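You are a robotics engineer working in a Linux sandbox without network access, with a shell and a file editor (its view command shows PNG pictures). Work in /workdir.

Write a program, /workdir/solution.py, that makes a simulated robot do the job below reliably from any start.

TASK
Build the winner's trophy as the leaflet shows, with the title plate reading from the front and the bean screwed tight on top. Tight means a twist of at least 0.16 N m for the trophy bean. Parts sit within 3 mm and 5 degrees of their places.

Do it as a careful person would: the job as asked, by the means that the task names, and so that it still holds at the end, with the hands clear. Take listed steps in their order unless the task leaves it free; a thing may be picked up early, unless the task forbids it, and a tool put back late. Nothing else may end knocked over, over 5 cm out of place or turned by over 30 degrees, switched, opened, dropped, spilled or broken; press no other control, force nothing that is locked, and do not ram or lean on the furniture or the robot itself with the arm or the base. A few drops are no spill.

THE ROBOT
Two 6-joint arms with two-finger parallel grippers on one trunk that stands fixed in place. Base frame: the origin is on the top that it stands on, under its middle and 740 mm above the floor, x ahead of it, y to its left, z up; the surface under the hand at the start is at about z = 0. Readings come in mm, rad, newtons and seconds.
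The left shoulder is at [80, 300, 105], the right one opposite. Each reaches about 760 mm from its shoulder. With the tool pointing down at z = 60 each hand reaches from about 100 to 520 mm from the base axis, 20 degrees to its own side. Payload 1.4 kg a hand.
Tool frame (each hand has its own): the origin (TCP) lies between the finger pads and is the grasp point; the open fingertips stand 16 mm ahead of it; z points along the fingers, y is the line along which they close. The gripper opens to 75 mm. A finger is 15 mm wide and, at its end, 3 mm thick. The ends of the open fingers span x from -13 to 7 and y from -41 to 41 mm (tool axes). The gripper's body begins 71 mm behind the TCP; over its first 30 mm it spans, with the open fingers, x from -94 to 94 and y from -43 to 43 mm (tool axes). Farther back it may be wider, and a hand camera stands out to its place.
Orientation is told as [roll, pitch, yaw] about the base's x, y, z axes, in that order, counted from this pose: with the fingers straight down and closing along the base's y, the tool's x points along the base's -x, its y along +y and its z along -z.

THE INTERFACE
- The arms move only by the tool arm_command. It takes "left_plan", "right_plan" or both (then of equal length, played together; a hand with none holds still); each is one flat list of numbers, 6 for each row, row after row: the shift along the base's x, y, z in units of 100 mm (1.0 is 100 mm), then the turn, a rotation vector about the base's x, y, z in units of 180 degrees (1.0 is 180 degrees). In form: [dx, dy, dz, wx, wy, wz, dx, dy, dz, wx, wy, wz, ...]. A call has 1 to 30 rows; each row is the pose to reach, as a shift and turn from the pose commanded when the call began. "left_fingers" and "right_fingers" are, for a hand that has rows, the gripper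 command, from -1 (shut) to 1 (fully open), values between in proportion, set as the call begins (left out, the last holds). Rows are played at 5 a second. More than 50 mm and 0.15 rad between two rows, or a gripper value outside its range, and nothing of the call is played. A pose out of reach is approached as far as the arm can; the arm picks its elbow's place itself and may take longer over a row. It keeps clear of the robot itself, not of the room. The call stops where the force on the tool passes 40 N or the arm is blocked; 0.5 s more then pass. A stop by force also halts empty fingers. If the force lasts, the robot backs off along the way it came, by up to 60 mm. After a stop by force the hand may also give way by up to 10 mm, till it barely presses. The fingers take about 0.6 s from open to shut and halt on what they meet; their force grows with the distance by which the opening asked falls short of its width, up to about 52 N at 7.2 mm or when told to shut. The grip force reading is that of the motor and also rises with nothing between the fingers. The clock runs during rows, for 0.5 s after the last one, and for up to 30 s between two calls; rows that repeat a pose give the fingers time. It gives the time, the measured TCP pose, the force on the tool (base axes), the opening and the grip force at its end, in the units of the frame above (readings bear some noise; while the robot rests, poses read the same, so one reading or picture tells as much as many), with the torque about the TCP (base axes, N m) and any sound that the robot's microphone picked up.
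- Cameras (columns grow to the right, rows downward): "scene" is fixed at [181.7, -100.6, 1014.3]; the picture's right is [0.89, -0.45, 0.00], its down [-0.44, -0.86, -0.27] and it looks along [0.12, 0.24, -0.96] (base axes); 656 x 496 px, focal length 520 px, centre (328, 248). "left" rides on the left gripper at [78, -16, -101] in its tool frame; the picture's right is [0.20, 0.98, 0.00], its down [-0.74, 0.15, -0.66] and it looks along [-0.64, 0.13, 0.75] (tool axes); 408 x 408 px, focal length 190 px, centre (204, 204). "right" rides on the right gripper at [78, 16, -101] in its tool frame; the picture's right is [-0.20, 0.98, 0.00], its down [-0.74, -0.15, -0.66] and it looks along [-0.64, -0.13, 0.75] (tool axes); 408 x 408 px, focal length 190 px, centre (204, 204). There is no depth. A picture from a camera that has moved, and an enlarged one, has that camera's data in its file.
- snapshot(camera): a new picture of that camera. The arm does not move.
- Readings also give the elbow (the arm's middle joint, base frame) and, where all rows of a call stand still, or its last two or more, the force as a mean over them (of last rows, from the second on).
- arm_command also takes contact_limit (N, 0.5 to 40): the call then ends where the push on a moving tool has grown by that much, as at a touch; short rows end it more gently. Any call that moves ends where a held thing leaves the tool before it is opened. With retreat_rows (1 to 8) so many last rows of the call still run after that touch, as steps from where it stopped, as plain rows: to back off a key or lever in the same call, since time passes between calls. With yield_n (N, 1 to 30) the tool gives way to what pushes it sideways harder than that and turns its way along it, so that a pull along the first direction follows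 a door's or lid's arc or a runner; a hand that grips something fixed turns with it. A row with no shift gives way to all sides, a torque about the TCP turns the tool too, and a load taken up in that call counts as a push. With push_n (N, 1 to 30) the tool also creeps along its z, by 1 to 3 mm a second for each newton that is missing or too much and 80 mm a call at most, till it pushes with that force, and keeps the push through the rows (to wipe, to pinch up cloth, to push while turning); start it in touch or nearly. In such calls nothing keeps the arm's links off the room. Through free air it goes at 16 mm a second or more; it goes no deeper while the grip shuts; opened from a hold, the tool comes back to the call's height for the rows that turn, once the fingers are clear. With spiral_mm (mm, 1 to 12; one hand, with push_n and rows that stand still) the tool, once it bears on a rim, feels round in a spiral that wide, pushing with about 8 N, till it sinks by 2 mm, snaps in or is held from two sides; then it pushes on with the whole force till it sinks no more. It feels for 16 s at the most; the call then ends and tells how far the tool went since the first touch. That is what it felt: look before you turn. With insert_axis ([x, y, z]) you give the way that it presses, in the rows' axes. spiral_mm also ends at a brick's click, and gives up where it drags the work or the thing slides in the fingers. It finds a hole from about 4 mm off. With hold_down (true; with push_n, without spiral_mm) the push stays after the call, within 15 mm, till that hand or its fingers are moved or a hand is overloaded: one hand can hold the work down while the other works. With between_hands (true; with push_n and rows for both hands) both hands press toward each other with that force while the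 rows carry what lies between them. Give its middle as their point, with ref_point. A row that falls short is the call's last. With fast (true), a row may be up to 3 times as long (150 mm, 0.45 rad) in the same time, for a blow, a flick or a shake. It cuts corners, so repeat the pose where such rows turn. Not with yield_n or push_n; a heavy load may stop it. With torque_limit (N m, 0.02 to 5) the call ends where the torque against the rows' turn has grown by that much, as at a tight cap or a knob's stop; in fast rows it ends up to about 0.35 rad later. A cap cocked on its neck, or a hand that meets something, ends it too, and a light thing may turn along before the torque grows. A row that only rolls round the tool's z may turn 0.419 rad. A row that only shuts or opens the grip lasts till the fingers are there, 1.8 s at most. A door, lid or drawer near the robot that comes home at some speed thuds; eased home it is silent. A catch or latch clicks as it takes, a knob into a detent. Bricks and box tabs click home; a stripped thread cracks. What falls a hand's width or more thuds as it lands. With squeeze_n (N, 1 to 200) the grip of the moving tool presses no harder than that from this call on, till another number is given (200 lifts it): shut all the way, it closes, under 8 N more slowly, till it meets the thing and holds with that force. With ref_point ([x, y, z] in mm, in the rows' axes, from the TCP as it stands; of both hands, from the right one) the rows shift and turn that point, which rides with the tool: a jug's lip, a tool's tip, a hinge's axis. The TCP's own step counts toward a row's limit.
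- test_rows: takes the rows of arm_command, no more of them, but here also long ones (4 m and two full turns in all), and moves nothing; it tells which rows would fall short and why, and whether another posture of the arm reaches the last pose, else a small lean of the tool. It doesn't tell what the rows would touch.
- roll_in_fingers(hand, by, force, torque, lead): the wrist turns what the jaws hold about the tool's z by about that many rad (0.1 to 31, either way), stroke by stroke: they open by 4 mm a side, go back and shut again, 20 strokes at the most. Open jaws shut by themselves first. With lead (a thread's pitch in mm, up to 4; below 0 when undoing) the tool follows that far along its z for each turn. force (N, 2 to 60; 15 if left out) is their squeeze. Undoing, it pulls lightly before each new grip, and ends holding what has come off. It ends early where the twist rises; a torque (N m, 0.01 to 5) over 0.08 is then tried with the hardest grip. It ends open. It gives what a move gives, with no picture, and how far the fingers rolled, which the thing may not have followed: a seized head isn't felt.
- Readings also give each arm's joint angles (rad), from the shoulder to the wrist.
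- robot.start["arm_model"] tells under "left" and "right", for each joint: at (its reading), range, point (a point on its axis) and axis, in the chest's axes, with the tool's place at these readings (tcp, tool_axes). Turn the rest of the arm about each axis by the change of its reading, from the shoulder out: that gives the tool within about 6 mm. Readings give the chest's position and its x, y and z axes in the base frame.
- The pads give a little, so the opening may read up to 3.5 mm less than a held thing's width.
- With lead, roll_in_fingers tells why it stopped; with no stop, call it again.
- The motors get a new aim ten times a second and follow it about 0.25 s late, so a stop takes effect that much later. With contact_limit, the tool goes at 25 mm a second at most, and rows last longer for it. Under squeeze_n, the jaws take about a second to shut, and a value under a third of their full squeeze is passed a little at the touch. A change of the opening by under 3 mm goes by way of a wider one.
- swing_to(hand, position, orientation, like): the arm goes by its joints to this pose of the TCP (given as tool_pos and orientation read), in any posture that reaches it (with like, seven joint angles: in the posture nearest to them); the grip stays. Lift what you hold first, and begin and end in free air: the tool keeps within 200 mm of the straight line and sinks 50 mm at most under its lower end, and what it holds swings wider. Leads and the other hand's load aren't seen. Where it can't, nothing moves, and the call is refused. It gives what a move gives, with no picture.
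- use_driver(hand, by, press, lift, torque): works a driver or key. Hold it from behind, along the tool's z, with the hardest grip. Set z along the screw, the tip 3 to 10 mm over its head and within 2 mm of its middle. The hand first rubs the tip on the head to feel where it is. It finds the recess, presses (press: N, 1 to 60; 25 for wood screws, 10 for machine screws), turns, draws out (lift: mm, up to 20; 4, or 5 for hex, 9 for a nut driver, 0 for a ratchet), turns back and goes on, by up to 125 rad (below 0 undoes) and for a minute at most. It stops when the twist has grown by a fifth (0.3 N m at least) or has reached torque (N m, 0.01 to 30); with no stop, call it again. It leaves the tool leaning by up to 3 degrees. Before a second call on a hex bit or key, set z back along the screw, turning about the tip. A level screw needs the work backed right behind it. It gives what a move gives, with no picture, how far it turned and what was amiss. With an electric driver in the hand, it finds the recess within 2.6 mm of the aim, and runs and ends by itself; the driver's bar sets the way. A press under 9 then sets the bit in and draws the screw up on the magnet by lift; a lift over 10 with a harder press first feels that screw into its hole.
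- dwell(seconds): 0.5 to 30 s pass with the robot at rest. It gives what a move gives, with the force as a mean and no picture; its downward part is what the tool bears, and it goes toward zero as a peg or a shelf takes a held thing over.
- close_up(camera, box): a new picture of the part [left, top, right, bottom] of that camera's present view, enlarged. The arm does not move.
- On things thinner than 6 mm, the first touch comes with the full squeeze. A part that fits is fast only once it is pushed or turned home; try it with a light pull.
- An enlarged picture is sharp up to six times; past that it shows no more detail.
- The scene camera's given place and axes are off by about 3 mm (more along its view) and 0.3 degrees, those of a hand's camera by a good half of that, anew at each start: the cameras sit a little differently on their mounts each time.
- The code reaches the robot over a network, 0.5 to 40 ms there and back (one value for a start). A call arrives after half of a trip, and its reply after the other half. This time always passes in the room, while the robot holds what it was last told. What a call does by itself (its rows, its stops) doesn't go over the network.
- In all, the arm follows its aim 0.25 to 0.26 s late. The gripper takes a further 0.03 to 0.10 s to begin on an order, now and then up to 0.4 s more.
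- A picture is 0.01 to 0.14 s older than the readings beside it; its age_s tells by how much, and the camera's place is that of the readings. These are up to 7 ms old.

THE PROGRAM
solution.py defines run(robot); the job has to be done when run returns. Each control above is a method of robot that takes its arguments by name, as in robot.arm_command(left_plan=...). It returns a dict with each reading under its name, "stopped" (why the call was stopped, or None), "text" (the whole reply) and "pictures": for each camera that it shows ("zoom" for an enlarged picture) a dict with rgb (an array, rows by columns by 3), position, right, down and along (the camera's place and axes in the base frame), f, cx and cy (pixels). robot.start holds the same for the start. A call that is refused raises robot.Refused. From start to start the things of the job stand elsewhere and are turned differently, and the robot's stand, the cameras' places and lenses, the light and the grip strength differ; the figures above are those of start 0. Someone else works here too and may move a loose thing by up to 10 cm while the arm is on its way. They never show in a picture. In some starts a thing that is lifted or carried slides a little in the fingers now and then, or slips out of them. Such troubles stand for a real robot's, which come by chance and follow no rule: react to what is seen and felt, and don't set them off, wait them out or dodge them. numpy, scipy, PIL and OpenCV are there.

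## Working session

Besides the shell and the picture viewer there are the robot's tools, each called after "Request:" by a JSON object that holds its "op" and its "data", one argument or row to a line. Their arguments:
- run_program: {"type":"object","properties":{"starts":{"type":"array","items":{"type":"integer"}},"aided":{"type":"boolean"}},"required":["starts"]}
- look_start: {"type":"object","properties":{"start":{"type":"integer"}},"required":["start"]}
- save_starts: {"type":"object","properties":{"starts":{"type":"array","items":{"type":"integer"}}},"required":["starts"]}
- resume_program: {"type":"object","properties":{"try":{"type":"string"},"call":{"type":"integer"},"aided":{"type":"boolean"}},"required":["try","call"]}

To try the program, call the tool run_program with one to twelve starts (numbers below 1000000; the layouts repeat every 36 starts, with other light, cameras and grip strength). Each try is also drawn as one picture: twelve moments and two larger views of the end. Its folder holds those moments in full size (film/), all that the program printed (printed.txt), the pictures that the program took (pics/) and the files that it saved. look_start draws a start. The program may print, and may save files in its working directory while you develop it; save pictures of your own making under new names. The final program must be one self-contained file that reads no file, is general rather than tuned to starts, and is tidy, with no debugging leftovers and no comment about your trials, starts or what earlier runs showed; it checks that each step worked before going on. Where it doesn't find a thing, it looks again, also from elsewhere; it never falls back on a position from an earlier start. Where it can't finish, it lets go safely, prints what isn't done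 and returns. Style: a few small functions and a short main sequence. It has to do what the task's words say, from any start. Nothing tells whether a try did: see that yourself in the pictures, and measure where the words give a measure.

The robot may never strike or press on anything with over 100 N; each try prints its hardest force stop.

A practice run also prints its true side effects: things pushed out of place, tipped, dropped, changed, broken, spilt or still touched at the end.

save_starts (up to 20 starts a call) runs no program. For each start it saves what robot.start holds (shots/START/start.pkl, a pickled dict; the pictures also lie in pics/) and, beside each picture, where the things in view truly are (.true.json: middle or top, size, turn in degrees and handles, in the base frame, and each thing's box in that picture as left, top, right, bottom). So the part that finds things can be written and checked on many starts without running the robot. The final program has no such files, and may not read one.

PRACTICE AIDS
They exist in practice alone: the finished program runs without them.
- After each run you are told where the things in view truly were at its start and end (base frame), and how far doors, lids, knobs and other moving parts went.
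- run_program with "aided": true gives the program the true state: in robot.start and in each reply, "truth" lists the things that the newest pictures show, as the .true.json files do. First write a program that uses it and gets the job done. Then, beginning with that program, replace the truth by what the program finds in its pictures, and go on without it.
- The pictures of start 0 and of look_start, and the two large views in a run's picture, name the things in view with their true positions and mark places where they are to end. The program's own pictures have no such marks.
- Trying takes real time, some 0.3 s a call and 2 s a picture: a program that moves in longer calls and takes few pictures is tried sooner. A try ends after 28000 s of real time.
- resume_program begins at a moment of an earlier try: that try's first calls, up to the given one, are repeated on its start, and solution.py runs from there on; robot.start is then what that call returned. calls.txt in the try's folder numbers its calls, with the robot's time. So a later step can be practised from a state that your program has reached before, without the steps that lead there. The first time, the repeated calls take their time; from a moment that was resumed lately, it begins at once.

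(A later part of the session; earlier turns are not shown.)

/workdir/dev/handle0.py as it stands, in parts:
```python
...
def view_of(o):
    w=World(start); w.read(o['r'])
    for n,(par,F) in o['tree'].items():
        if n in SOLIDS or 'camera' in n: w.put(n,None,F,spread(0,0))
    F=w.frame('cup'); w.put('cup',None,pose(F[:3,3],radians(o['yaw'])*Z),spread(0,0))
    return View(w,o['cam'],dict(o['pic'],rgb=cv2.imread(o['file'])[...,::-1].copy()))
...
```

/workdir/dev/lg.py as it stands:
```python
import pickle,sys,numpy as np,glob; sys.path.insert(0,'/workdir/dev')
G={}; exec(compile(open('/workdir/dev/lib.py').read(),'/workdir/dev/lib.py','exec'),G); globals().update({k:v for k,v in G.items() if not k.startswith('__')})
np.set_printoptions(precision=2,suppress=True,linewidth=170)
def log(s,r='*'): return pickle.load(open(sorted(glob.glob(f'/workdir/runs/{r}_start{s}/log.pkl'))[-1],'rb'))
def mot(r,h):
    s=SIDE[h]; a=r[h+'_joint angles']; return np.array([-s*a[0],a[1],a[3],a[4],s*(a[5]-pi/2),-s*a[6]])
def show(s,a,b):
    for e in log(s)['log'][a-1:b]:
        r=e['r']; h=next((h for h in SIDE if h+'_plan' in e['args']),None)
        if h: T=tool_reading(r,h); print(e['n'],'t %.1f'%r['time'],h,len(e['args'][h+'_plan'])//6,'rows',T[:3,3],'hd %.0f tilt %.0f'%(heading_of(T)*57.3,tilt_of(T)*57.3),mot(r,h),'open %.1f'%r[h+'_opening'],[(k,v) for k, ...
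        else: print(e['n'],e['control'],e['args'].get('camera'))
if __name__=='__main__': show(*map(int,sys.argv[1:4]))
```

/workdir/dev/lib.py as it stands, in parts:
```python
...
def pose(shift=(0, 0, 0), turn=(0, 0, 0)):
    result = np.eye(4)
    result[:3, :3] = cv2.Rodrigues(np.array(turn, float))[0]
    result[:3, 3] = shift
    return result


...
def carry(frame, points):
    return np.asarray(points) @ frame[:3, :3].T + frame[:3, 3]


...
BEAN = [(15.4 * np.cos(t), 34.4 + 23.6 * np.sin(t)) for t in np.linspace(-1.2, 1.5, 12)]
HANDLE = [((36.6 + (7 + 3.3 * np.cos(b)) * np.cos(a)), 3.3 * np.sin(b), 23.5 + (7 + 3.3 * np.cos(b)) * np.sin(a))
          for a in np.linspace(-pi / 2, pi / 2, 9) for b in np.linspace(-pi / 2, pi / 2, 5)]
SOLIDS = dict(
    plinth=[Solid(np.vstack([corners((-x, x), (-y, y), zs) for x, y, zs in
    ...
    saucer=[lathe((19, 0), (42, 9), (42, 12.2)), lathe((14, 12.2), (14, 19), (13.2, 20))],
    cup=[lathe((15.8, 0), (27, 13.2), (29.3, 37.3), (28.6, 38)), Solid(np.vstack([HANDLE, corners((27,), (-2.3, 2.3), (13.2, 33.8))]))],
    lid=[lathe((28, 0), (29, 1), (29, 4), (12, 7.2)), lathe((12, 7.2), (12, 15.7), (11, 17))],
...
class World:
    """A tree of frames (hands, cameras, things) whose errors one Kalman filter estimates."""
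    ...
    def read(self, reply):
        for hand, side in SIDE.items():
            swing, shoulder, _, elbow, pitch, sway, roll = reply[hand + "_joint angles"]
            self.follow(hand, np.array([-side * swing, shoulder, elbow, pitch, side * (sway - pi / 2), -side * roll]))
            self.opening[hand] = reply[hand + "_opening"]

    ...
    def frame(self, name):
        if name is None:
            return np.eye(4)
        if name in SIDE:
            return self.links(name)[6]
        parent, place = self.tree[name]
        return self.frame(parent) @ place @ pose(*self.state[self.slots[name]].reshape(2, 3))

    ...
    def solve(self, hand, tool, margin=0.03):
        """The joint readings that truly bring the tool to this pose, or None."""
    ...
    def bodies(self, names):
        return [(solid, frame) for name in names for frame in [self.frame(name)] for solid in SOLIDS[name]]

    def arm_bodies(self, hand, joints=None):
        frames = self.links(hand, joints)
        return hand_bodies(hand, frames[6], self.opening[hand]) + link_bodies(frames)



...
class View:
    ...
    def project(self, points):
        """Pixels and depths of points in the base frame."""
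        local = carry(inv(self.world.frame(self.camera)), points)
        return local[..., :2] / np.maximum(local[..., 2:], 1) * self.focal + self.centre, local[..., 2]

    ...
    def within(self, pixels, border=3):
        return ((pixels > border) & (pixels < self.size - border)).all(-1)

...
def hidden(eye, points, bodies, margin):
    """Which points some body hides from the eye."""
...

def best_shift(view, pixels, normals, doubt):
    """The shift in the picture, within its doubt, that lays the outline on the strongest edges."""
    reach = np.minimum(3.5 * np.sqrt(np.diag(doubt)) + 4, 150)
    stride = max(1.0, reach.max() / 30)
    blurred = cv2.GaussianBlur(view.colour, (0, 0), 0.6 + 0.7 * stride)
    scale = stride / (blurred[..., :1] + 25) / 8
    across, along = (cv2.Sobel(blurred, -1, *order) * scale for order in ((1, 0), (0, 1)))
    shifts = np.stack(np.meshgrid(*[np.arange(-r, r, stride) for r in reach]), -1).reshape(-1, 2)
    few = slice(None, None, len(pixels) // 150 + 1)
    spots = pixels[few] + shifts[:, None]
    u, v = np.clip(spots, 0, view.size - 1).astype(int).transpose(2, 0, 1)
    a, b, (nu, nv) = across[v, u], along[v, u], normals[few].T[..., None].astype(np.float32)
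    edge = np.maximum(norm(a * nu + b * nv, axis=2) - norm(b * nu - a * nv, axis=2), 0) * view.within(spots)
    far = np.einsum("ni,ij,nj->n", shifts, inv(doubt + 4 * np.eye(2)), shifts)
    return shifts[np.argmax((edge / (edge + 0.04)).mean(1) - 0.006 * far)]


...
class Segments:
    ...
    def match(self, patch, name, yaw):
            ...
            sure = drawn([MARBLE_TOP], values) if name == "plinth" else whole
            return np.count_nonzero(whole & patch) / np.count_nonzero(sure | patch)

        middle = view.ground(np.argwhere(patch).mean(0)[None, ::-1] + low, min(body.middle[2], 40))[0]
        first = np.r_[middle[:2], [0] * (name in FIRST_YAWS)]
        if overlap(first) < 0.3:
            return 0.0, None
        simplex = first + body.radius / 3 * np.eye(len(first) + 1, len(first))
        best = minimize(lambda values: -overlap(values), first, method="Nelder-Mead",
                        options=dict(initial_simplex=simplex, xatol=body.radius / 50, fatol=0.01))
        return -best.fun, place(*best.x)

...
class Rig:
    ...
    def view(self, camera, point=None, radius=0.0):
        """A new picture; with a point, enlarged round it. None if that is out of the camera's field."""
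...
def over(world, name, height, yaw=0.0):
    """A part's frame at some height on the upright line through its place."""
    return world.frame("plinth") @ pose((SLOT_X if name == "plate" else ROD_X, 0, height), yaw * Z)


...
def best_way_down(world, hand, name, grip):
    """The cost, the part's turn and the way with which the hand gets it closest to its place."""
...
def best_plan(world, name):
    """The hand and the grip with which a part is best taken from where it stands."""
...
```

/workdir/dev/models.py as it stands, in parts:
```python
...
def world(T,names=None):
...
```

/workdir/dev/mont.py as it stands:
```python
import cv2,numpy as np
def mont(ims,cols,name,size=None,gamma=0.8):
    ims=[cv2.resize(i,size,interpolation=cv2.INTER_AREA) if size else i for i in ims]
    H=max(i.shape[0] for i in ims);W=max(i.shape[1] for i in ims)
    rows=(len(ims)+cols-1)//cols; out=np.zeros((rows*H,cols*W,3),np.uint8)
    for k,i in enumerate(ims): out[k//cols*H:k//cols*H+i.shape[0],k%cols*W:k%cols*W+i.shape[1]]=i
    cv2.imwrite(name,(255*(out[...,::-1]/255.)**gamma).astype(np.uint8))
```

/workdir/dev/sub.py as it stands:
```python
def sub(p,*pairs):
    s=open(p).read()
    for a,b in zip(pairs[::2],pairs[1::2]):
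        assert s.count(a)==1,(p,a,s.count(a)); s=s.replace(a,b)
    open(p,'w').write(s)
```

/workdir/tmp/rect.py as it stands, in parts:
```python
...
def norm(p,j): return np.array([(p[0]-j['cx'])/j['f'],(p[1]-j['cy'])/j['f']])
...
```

View /workdir/tmp/a.png

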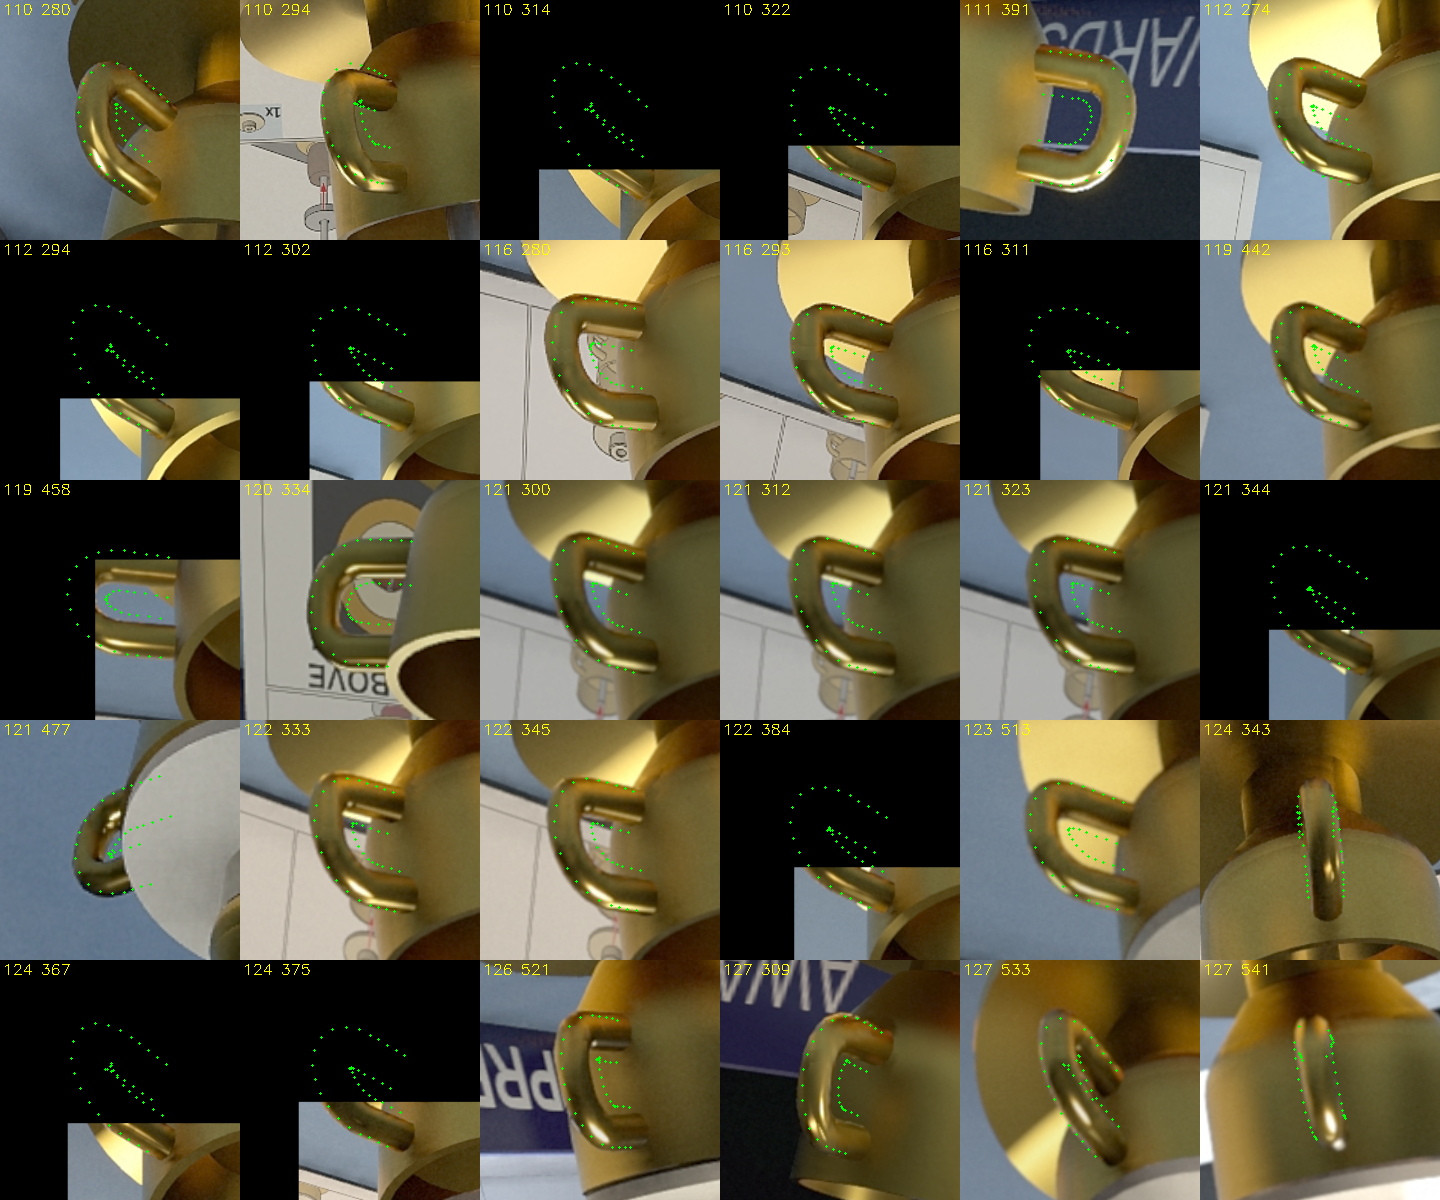

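```bash
cd /workdir && cat > dev/handle1.py <<'EOF'
__name__='x'; exec(open('/workdir/dev/handle0.py').read())
def loop(xm,z0,z1,c0,c1):
    a=np.linspace(0,pi/2,6)
    P=np.vstack([[(28,z0)],np.c_[xm-c0+c0*np.sin(a),z0+c0-c0*np.cos(a)],np.c_[xm-c1+c1*np.cos(a),z1-c1+c1*np.sin(a)],[(29.5,z1)]])
    s=np.r_[0,np.cumsum(norm(np.diff(P,axis=0),axis=1)+1e-6)]; t=np.linspace(0,s[-1],30)
    return np.c_[np.interp(t,s,P[:,0]),0*t,np.interp(t,s,P[:,1])]
def prep(v,sig=.4):
    per=v.focal/v.project(v.world.frame('cup')[:3,3])[1]; b=cv2.GaussianBlur(v.colour,(0,0),max(sig*per,1)); sc=per/(b[...,:1]+25)/8
    return [cv2.Sobel(b,-1,*o)*sc for o in((1,0),(0,1))]
def edges(v,G,L,r,dyaw=0,vis=None):
    w=v.world; eye=w.frame(v.camera)[:3,3]; line=carry(w.frame('cup')@pose(turn=dyaw*Z),L)
    out=np.cross(np.gradient(line,axis=0),line-eye); out/=norm(out,axis=1,keepdims=True)
    P=np.vstack([line+r*out,line-r*out]); px=v.project(P)[0]; n=px[:len(L)]-px[len(L):]; n=np.tile(n/norm(n,axis=1,keepdims=True),(2,1))
    if vis is None: vis=v.within(px)&~hidden(eye,P,w.bodies(['cup'])[:1]+w.bodies(n for n in('lid','saucer') if n in w.tree),0)
    a,b=[cv2.remap(g,(px[None]-.5).astype(np.float32),None,cv2.INTER_LINEAR)[0] for g in G]; nu,nv=n.T[...,None]
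    e=np.maximum(norm(a*nu+b*nv,axis=1)-norm(b*nu-a*nv,axis=1),0); return e,vis
V=[]
for o in D:
    v=view_of(o); G=prep(v); e,vis=edges(v,G,loop(44,16,31,5,5),2.7)
    if vis.sum()>35: V.append((o,v,G,vis))
print(len(V))
if len(sys.argv)>1:
  def cost(p): L=loop(*p[:5]); return -np.mean([(lambda e:(e/(e+.15))[vis].mean())(edges(v,G,L,p[5],0,vis)[0]) for o,v,G,vis in V[::2]])
  r=minimize(cost,[44,16,31,5,5,2.7],method='Nelder-Mead',options=dict(initial_simplex=np.array([44,16,31,5,5,2.7])+.6*np.eye(7,6),xatol=.05,fatol=1e-3)); print(r.x,r.fun,cost([44,16,31,5,5,2.7]))
EOF
OMP_NUM_THREADS=1 python dev/handle1.py fit
```

```text
96
[45.04 15.31 31.37  7.45  6.21  2.78] -0.616879964643691 -0.5336723251875313
```

```bash
cd /workdir && cat > dev/handle2.py <<'EOF'
exec(open('/workdir/dev/handle1.py').read())
L=loop(45,15.3,31.3,7,7); ys=np.arange(-40,40.1,1); R=[]
for o in D:
    v=view_of(o); G=prep(v); S=[]; 
    if edges(v,G,L,2.8)[1].sum()<1 and o['n']%3: continue
    for y in ys:
        e,vis=edges(v,G,L,2.8,radians(y)); S.append(((e/(e+.15)-.3)*vis).sum())
    S=np.array(S); i=S.argmax(); far=np.abs(ys-ys[i])>5; w=v.world; eye=carry(inv(w.frame('cup')),w.frame(v.camera)[:3,3])
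    R.append((o['run'][-3:],o['n'],o['cam'],ys[i],S[i],S[i]-S[far].max(),edges(v,G,L,2.8)[1].sum(),atan2(eye[1],eye[0])*57.3,atan2(eye[2]-23,hypot(*eye[:2]))*57.3,v.focal/norm(eye)))
pickle.dump(R,open('/workdir/tmp/h2.pkl','wb'))
for r in sorted(R,key=lambda r:-r[5])[:150]:
    if abs(r[3])>1 or r[5]<3 and 0: print('%s %d %s err %.0f S %.1f margin %.1f vis %d az %.0f el %.0f px/mm %.1f'%r)
for m in (2,3,4,5,6,8): e=np.array([r[3] for r in R if r[5]>m]); print(m,len(e),e.mean(),e.std(),np.abs(e).max())
EOF
OMP_NUM_THREADS=1 python dev/handle2.py | tail -50
```

```text
96
110 275 right err -2 S 25.4 margin 24.0 vis 51 az 108 el 22 px/mm 2.6
124 497 right err -2 S 9.7 margin 11.6 vis 60 az -20 el 7 px/mm 2.5
111 419 right err 3 S 24.7 margin 8.7 vis 60 az -65 el 10 px/mm 2.7
124 496 left err -2 S 6.6 margin 6.7 vis 25 az -128 el 41 px/mm 2.3
2 194 0.10309278350515463 1.0550275912009814 10.0
3 179 0.2011173184357542 0.7352260950329431 3.0
4 164 0.20121951219512196 0.7504460303694883 3.0
5 146 0.2534246575342466 0.7384883100290351 3.0
6 123 0.2032520325203252 0.7539527232110328 3.0
8 100 0.22 0.7691553809211764 3.0
```

```bash
cd /workdir && cat > tmp/ed5.py <<'EOF'
import sys; sys.path.insert(0,'/workdir/dev')
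from sub import sub
sub('src/b_shapes.py','''HANDLE = [((36.6 + (7 + 3.3 * np.cos(b)) * np.cos(a)), 3.3 * np.sin(b), 23.5 + (7 + 3.3 * np.cos(b)) * np.sin(a))
          for a in np.linspace(-pi / 2, pi / 2, 9) for b in np.linspace(-pi / 2, pi / 2, 5)]
''','''LOOP = np.array([(x, 0, 15.3) for x in range(28, 38, 2)]  # the middle line of the cup's handle
                + [(38 + 7 * np.sin(t), 0, 23.3 - 8 * np.cos(t)) for t in np.linspace(0, pi, 14)]
                + [(x, 0, 31.3) for x in range(36, 28, -2)])
HANDLE = [(38 + (7 + 2.8 * np.sin(b)) * np.sin(a), 2.8 * np.cos(b), 23.3 - (8 + 2.8 * np.sin(b)) * np.cos(a))
          for a in np.linspace(0, pi, 9) for b in np.linspace(0, pi, 5)]
''','(13.2, 33.8)','(12.8, 33.8)')
sub('src/e_outlines.py','''def best_shift(view, pixels, normals, doubt):''','''def on_edge(view, pixels, normals, scale):
    """From 0 to 1: how clearly the picture has an edge across each normal, at a scale of so many pixels."""
    blurred = cv2.GaussianBlur(view.colour, (0, 0), 0.6 + 0.7 * scale)
    weight = scale / (blurred[..., :1] + 25) / 8
    a, b = (cv2.remap(cv2.Sobel(blurred, -1, *order) * weight, np.float32(pixels - 0.5), None, cv2.INTER_LINEAR)
            for order in ((1, 0), (0, 1)))
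    nu, nv = np.float32(normals[..., :1]), np.float32(normals[..., 1:])
    edge = np.maximum(norm(a * nu + b * nv, axis=2) - norm(b * nu - a * nv, axis=2), 0) * view.within(pixels)
    return edge / (edge + 0.04)


def handle_votes(view):
    """For each whole degree by which the cup may be turned from where it is believed, how well its handle shows."""
    world = view.world
    frame, eye = world.frame("cup"), world.frame(view.camera)[:3, 3]
    lines = np.array([carry(frame @ pose(turn=radians(degrees) * Z), LOOP) for degrees in range(360)])
    out = np.cross(np.gradient(lines, axis=1), lines - eye)
    out *= 2.8 / norm(out, axis=2, keepdims=True)
    points = np.hstack([lines + out, lines - out])
    pixels, depth = view.project(points)
    normals = pixels - np.roll(pixels, len(LOOP), axis=1)
    screens = world.bodies(name for name in ("cup", "saucer", "lid") if name in world.tree)
    screens = screens[:1] + screens[2:] + world.arm_bodies("left") + world.arm_bodies("right")
    shown = view.within(pixels) & ~hidden(eye, points.reshape(-1, 3), screens, 0).reshape(depth.shape)
    edges = on_edge(view, pixels, normals / norm(normals, axis=2, keepdims=True), 0.27 * view.focal / depth.mean())
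    return ((edges - 0.3) * shown).sum(1)


def best_shift(view, pixels, normals, doubt):''',
'''    blurred = cv2.GaussianBlur(view.colour, (0, 0), 0.6 + 0.7 * stride)
    scale = stride / (blurred[..., :1] + 25) / 8
    across, along = (cv2.Sobel(blurred, -1, *order) * scale for order in ((1, 0), (0, 1)))
''','',
'''    spots = pixels[few] + shifts[:, None]
    u, v = np.clip(spots, 0, view.size - 1).astype(int).transpose(2, 0, 1)
    a, b, (nu, nv) = across[v, u], along[v, u], normals[few].T[..., None].astype(np.float32)
    edge = np.maximum(norm(a * nu + b * nv, axis=2) - norm(b * nu - a * nv, axis=2), 0) * view.within(spots)
''','',
'''np.argmax((edge / (edge + 0.04)).mean(1) - 0.006 * far)''','''np.argmax(on_edge(view, pixels[few] + shifts[:, None], normals[few], stride).mean(1) - 0.006 * far)''')
EOF
python tmp/ed5.py; cat src/[a-z]_*.py > dev/lib.py; cat > dev/handle2.py <<'EOF'
__name__='x'; exec(open('/workdir/dev/handle0.py').read())
import time
R=[]; t0=time.time()
for o in D:
    v=view_of(o); S=handle_votes(v); i=S.argmax(); S2=np.roll(S,-i); w=v.world; eye=carry(inv(w.frame('cup')),w.frame(v.camera)[:3,3])
    R.append((o['run'][-3:],o['n'],o['cam'],(i+180)%360-180,S[i],S[i]-S2[4:-3].max(),atan2(eye[1],eye[0])*57.3,atan2(eye[2]-23,hypot(*eye[:2]))*57.3,v.focal/norm(eye)))
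print((time.time()-t0)/len(D))
for r in sorted(R,key=lambda r:-r[5]):
    if abs(r[3])>1 and r[5]>2: print('%s %d %s err %.0f S %.1f margin %.1f az %.0f el %.0f px/mm %.1f'%r)
for m in (1,2,3,4,5,6,8): e=np.array([r[3] for r in R if r[5]>m]); print(m,len(e),e.mean(),e.std(),np.abs(e).max())
for a in range(0,180,20): print(a,np.round(sorted([r[5] for r in R if a<=abs(r[6])<a+20]))[::2].astype(int))
EOF
OMP_NUM_THREADS=1 python dev/handle2.py | tail -50
```

```text
0.08178110991268796
124 496 left err -2 S 5.4 margin 4.8 az -128 el 41 px/mm 2.3
124 497 right err -2 S 6.4 margin 4.3 az -20 el 7 px/mm 2.5
110 294 right err -142 S 4.9 margin 3.6 az -25 el 13 px/mm 3.2
111 419 right err 4 S 19.7 margin 2.5 az -65 el 10 px/mm 2.7
120 374 right err 138 S 3.4 margin 2.3 az -41 el 44 px/mm 3.2
1 214 5.850467289719626 26.44949471747386 147
2 169 0.14792899408284024 15.249658406329994 142
3 148 -0.7972972972972973 11.665935313957993 142
4 127 0.1732283464566929 0.6884249762013983 2
5 107 0.24299065420560748 0.624142349796785 1
6 93 0.25806451612903225 0.6204962600539145 1
8 78 0.3076923076923077 0.6056929133855239 1
0 [ 4  6  7  9 11 13]
20 [ 0  1  1  2  4  4  7  8  9  9 11 11 13 14 15 17 19]
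40 [ 0  1  1  1  1  1  1  2  2  2  2  2  3  3  4  5  5  5  6  8  9 11 14 14 15 15 15 16 17 17 18 18 19 19 21]
60 [ 3  5  8 10 10 12]
80 [11]
100 [ 2 11 12 16]
120 [ 0  1  1  1  2  2  2  2  2  2  3  3  3  3  3  3  3  3  4  4  4  4  4  4  4  5  5  5  5  6  6  6  6  7 11 11 12 13]
140 [0 0 0 0 0 0 0 0 0 0 1 1 1 1 1 1 1 1 1 1 1 1 1 2 3]
160 [0 0 1 1 1]
```

```bash
cd /workdir && cat > tmp/t.py <<'EOF'
exec(open('/workdir/dev/lg.py').read().split('if __name__')[0])
import zlib
def W(p):
    d=pickle.loads(zlib.decompress(open(glob.glob('/workdir/runs/'+p+'*')[0],'rb').read())); w=World.__new__(World); w.__dict__.update(d['world']); return w
w=W('034_start120/state_cup'); h,g=best_plan(w,'lid'); c,yaw,way=best_way_down(w,h,'lid',g); print(h,c,yaw,w.solve(h,over(w,'lid',233.5,yaw)@g),w.solve(h,over(w,'lid',233.5,yaw)@g@pose((2,0,1)),-1))
show(120,346,362); show(126,410,420)
EOF
OMP_NUM_THREADS=1 python tmp/t.py
```

```text
right 0.0 0.69760494812436 [ 1.03  0.6   0.54  1.39 -0.02 -0.05] [ 1.03  0.58  0.59  1.37 -0.02 -0.05]
346 t 444.8 right 5 rows [ 509.5 -151.7   44.9] hd 20 tilt 33 [ 0.34  0.46  1.65  0.45 -0.04 -0.04] open 23.0 []
347 t 445.9 right 3 rows [ 510.1 -151.6   84.6] hd 20 tilt 33 [ 0.34  0.44  1.51  0.63 -0.04 -0.04] open 23.0 []
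348 t 449.6 left 15 rows [319.1 477.9 359.8] hd 35 tilt 59 [ 0.6  -0.3   1.4   1.02 -0.   -0.01] open 69.4 []
349 t 451.5 right 7 rows [ 510.4 -152.5   90.6] hd 19 tilt 33 [ 0.34  0.43  1.5   0.63 -0.05 -0.04] open 23.0 []
350 t 452.5 right 2 rows [ 510.  -154.9   90.2] hd 19 tilt 33 [ 0.34  0.43  1.5   0.64 -0.06 -0.03] open 23.0 []
351 t 454.4 right 7 rows [ 510.2 -154.7   90.1] hd 19 tilt 33 [ 0.34  0.43  1.5   0.64 -0.06 -0.03] open 23.0 []
352 t 455.3 right 2 rows [ 510.3 -156.    90.1] hd 19 tilt 33 [ 0.34  0.43  1.5   0.64 -0.06 -0.03] open 23.0 []
353 t 458.9 right 15 rows [ 323.3 -476.9  363.6] hd -35 tilt 60 [-0.59 -0.3   1.4   1.   -0.01  0.01] open 23.0 []
354 t 463.5 right 12 rows [ 328.9 -216.8   99.1] hd 20 tilt 34 [ 0.33 -0.34  2.28  0.61 -0.03 -0.05] open 23.0 []
355 close_up right
356 t 465.3 right 5 rows [ 324.2 -212.9   38.7] hd 20 tilt 33 [ 0.35 -0.27  2.47  0.36 -0.04 -0.03] open 23.0 []
357 t 467.6 right 9 rows [ 328.3 -211.9   26.1] hd 20 tilt 35 [ 0.35 -0.25  2.52  0.26 -0.05 -0.03] open 23.0 []
358 t 468.9 right 3 rows [ 326.6 -213.    23.3] hd 20 tilt 35 [ 0.35 -0.25  2.53  0.25 -0.05 -0.03] open 45.9 []
359 t 470.9 right 7 rows [ 328.9 -213.6   94.5] hd 19 tilt 35 [ 0.34 -0.35  2.3   0.57 -0.05 -0.03] open 45.9 []
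360 close_up right
361 t 472.4 right 3 rows [ 329.  -213.7   95.8] hd 19 tilt 35 [ 0.34 -0.35  2.3   0.57 -0.05 -0.03] open 45.9 []Traceback (most recent call last):
  File "/workdir/tmp/t.py", line 6, in <module>
    show(120,346,362); show(126,410,420)
    ~~~~^^^^^^^^^^^^^
  File "<string>", line 10, in show
  File "/workdir/dev/lib.py", line 260, in tool_reading
    frame = pose(reply[hand + "_tool_pos"], Rotation.from_euler("xyz", reply[hand + "_orientation"]).as_rotvec())
                 ~~~~~^^^^^^^^^^^^^^^^^^^^
KeyError: 'right_tool_pos'
```

```bash
cd /workdir && sed -i "s/h=next((h for h in SIDE if h+'_plan' in e\['args'\]),None)/h=next((h for h in SIDE if h+'_plan' in e['args'] and e['control']=='arm_command'),None)/" dev/lg.py; grep -h "left the tool" runs/0*/notes.txt runs/0*/printed.txt 2>/dev/null | cut -c1-120 | sort | uniq | head; for s in 108 118 128; do n=$(grep "STOPPED.*left the tool" runs/03*_start$s/notes.txt | head -1 | sed 's/\[\([0-9]*\)\].*/\1/'); echo == $s $n; python dev/lg.py $s $((n-4)) $n | cut -c1-200; done
```

```text
Trouble with the cup: the left arm was stopped: stopped in row 9 (left hand): the held thing left the tool; the commande
Trouble with the plate: the left arm was stopped: stopped in row 22 (left hand): the held thing left the tool; the comma
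Trouble with the saucer: the left arm was stopped: stopped in row 1 (right hand): the held thing left the tool; the comm
[105] STOPPED stopped in row 2 (right hand): the held thing left the tool; the commanded pose is now the measured one
[350] STOPPED stopped in row 1 (right hand): the held thing left the tool; the commanded pose is now the measured one
[350] TROUBLE saucer the left arm was stopped: stopped in row 1 (right hand): the held thing left the tool; the commande
[676] STOPPED stopped in row 9 (left hand): the held thing left the tool; the commanded pose is now the measured one
[676] TROUBLE cup the left arm was stopped: stopped in row 9 (left hand): the held thing left the tool; the commanded po
[68] STOPPED stopped in row 22 (left hand): the held thing left the tool; the commanded pose is now the measured one
[68] TROUBLE plate the left arm was stopped: stopped in row 22 (left hand): the held thing left the tool; the commanded 
== 108 350
346 t 447.1 right 7 rows [ 136.8 -140.4   29.4] hd 126 tilt 33 [ 0.83 -0.44  2.56  0.88  0.56 -1.33] open 26.6 []
347 t 448.6 right 5 rows [ 136.4 -140.5   54.7] hd 126 tilt 33 [ 0.83 -0.47  2.48  1.    0.56 -1.33] open 26.6 []
348 t 449.8 right 3 rows [ 138.2 -141.8  100.6] hd 126 tilt 33 [ 0.81 -0.5   2.31  1.2   0.56 -1.35] open 26.6 []
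349 t 453.5 right 14 rows [300.9  52.9 266.9] hd 53 tilt 36 [ 0.98  0.34  0.91  1.27 -0.04  0.04] open 26.4 []
350 t 454.3 left 13 rows [320.  482.9 360.4] hd 35 tilt 59 [ 0.61 -0.3   1.41  1.    0.01  0.  ] open 37.4 [('stopped', 'stopped in row 1 (right hand): the held thing left the tool; the commanded pose
== 118 68
64 t 69.8 left 7 rows [290.6 226.5  48.8] hd -71 tilt 12 [-0.36 -0.12  2.23  0.87 -0.13  0.88] open 2.2 []
65 t 71.3 left 5 rows [292.2 229.9  73.6] hd -71 tilt 11 [-0.34 -0.14  2.14  0.98 -0.13  0.89] open 2.2 []
66 t 72.5 left 3 rows [293.5 231.5 119. ] hd -71 tilt 11 [-0.34 -0.15  1.97  1.16 -0.13  0.9 ] open 2.2 []
67 t 76.1 right 15 rows [ 326.8 -480.9  357.1] hd -34 tilt 59 [-0.6  -0.29  1.41  0.99  0.01 -0.01] open 74.9 []
68 t 82.0 left 22 rows [185.3 -16.5 117.5] hd -91 tilt 14 [-1.21  0.2   1.62  1.09 -0.07  0.38] open 0.0 [('stopped', 'stopped in row 22 (left hand): the held thing left the tool; the commanded pose i
== 128 676
672 t 883.7 left 6 rows [330.5 166.2  39. ] hd 9 tilt 35 [-0.58 -0.13  2.36  0.42  0.38 -0.65] open 74.5 []
673 t 886.6 left 7 rows [330.7 165.9  38.2] hd 9 tilt 35 [-0.58 -0.13  2.36  0.41  0.38 -0.65] open 56.6 []
674 t 888.2 left 5 rows [329.1 166.3  61.5] hd 9 tilt 35 [-0.58 -0.16  2.28  0.53  0.37 -0.65] open 56.6 []
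675 t 889.3 left 3 rows [327.3 167.2 103.5] hd 9 tilt 34 [-0.58 -0.19  2.13  0.73  0.37 -0.64] open 56.6 []
676 t 892.8 left 9 rows [327.4 136.2 108.8] hd -27 tilt 35 [-0.55 -0.23  2.16  0.59  0.01 -0.08] open 20.9 [('stopped', 'stopped in row 9 (left hand): the held thing left the tool; the commanded pose 
```

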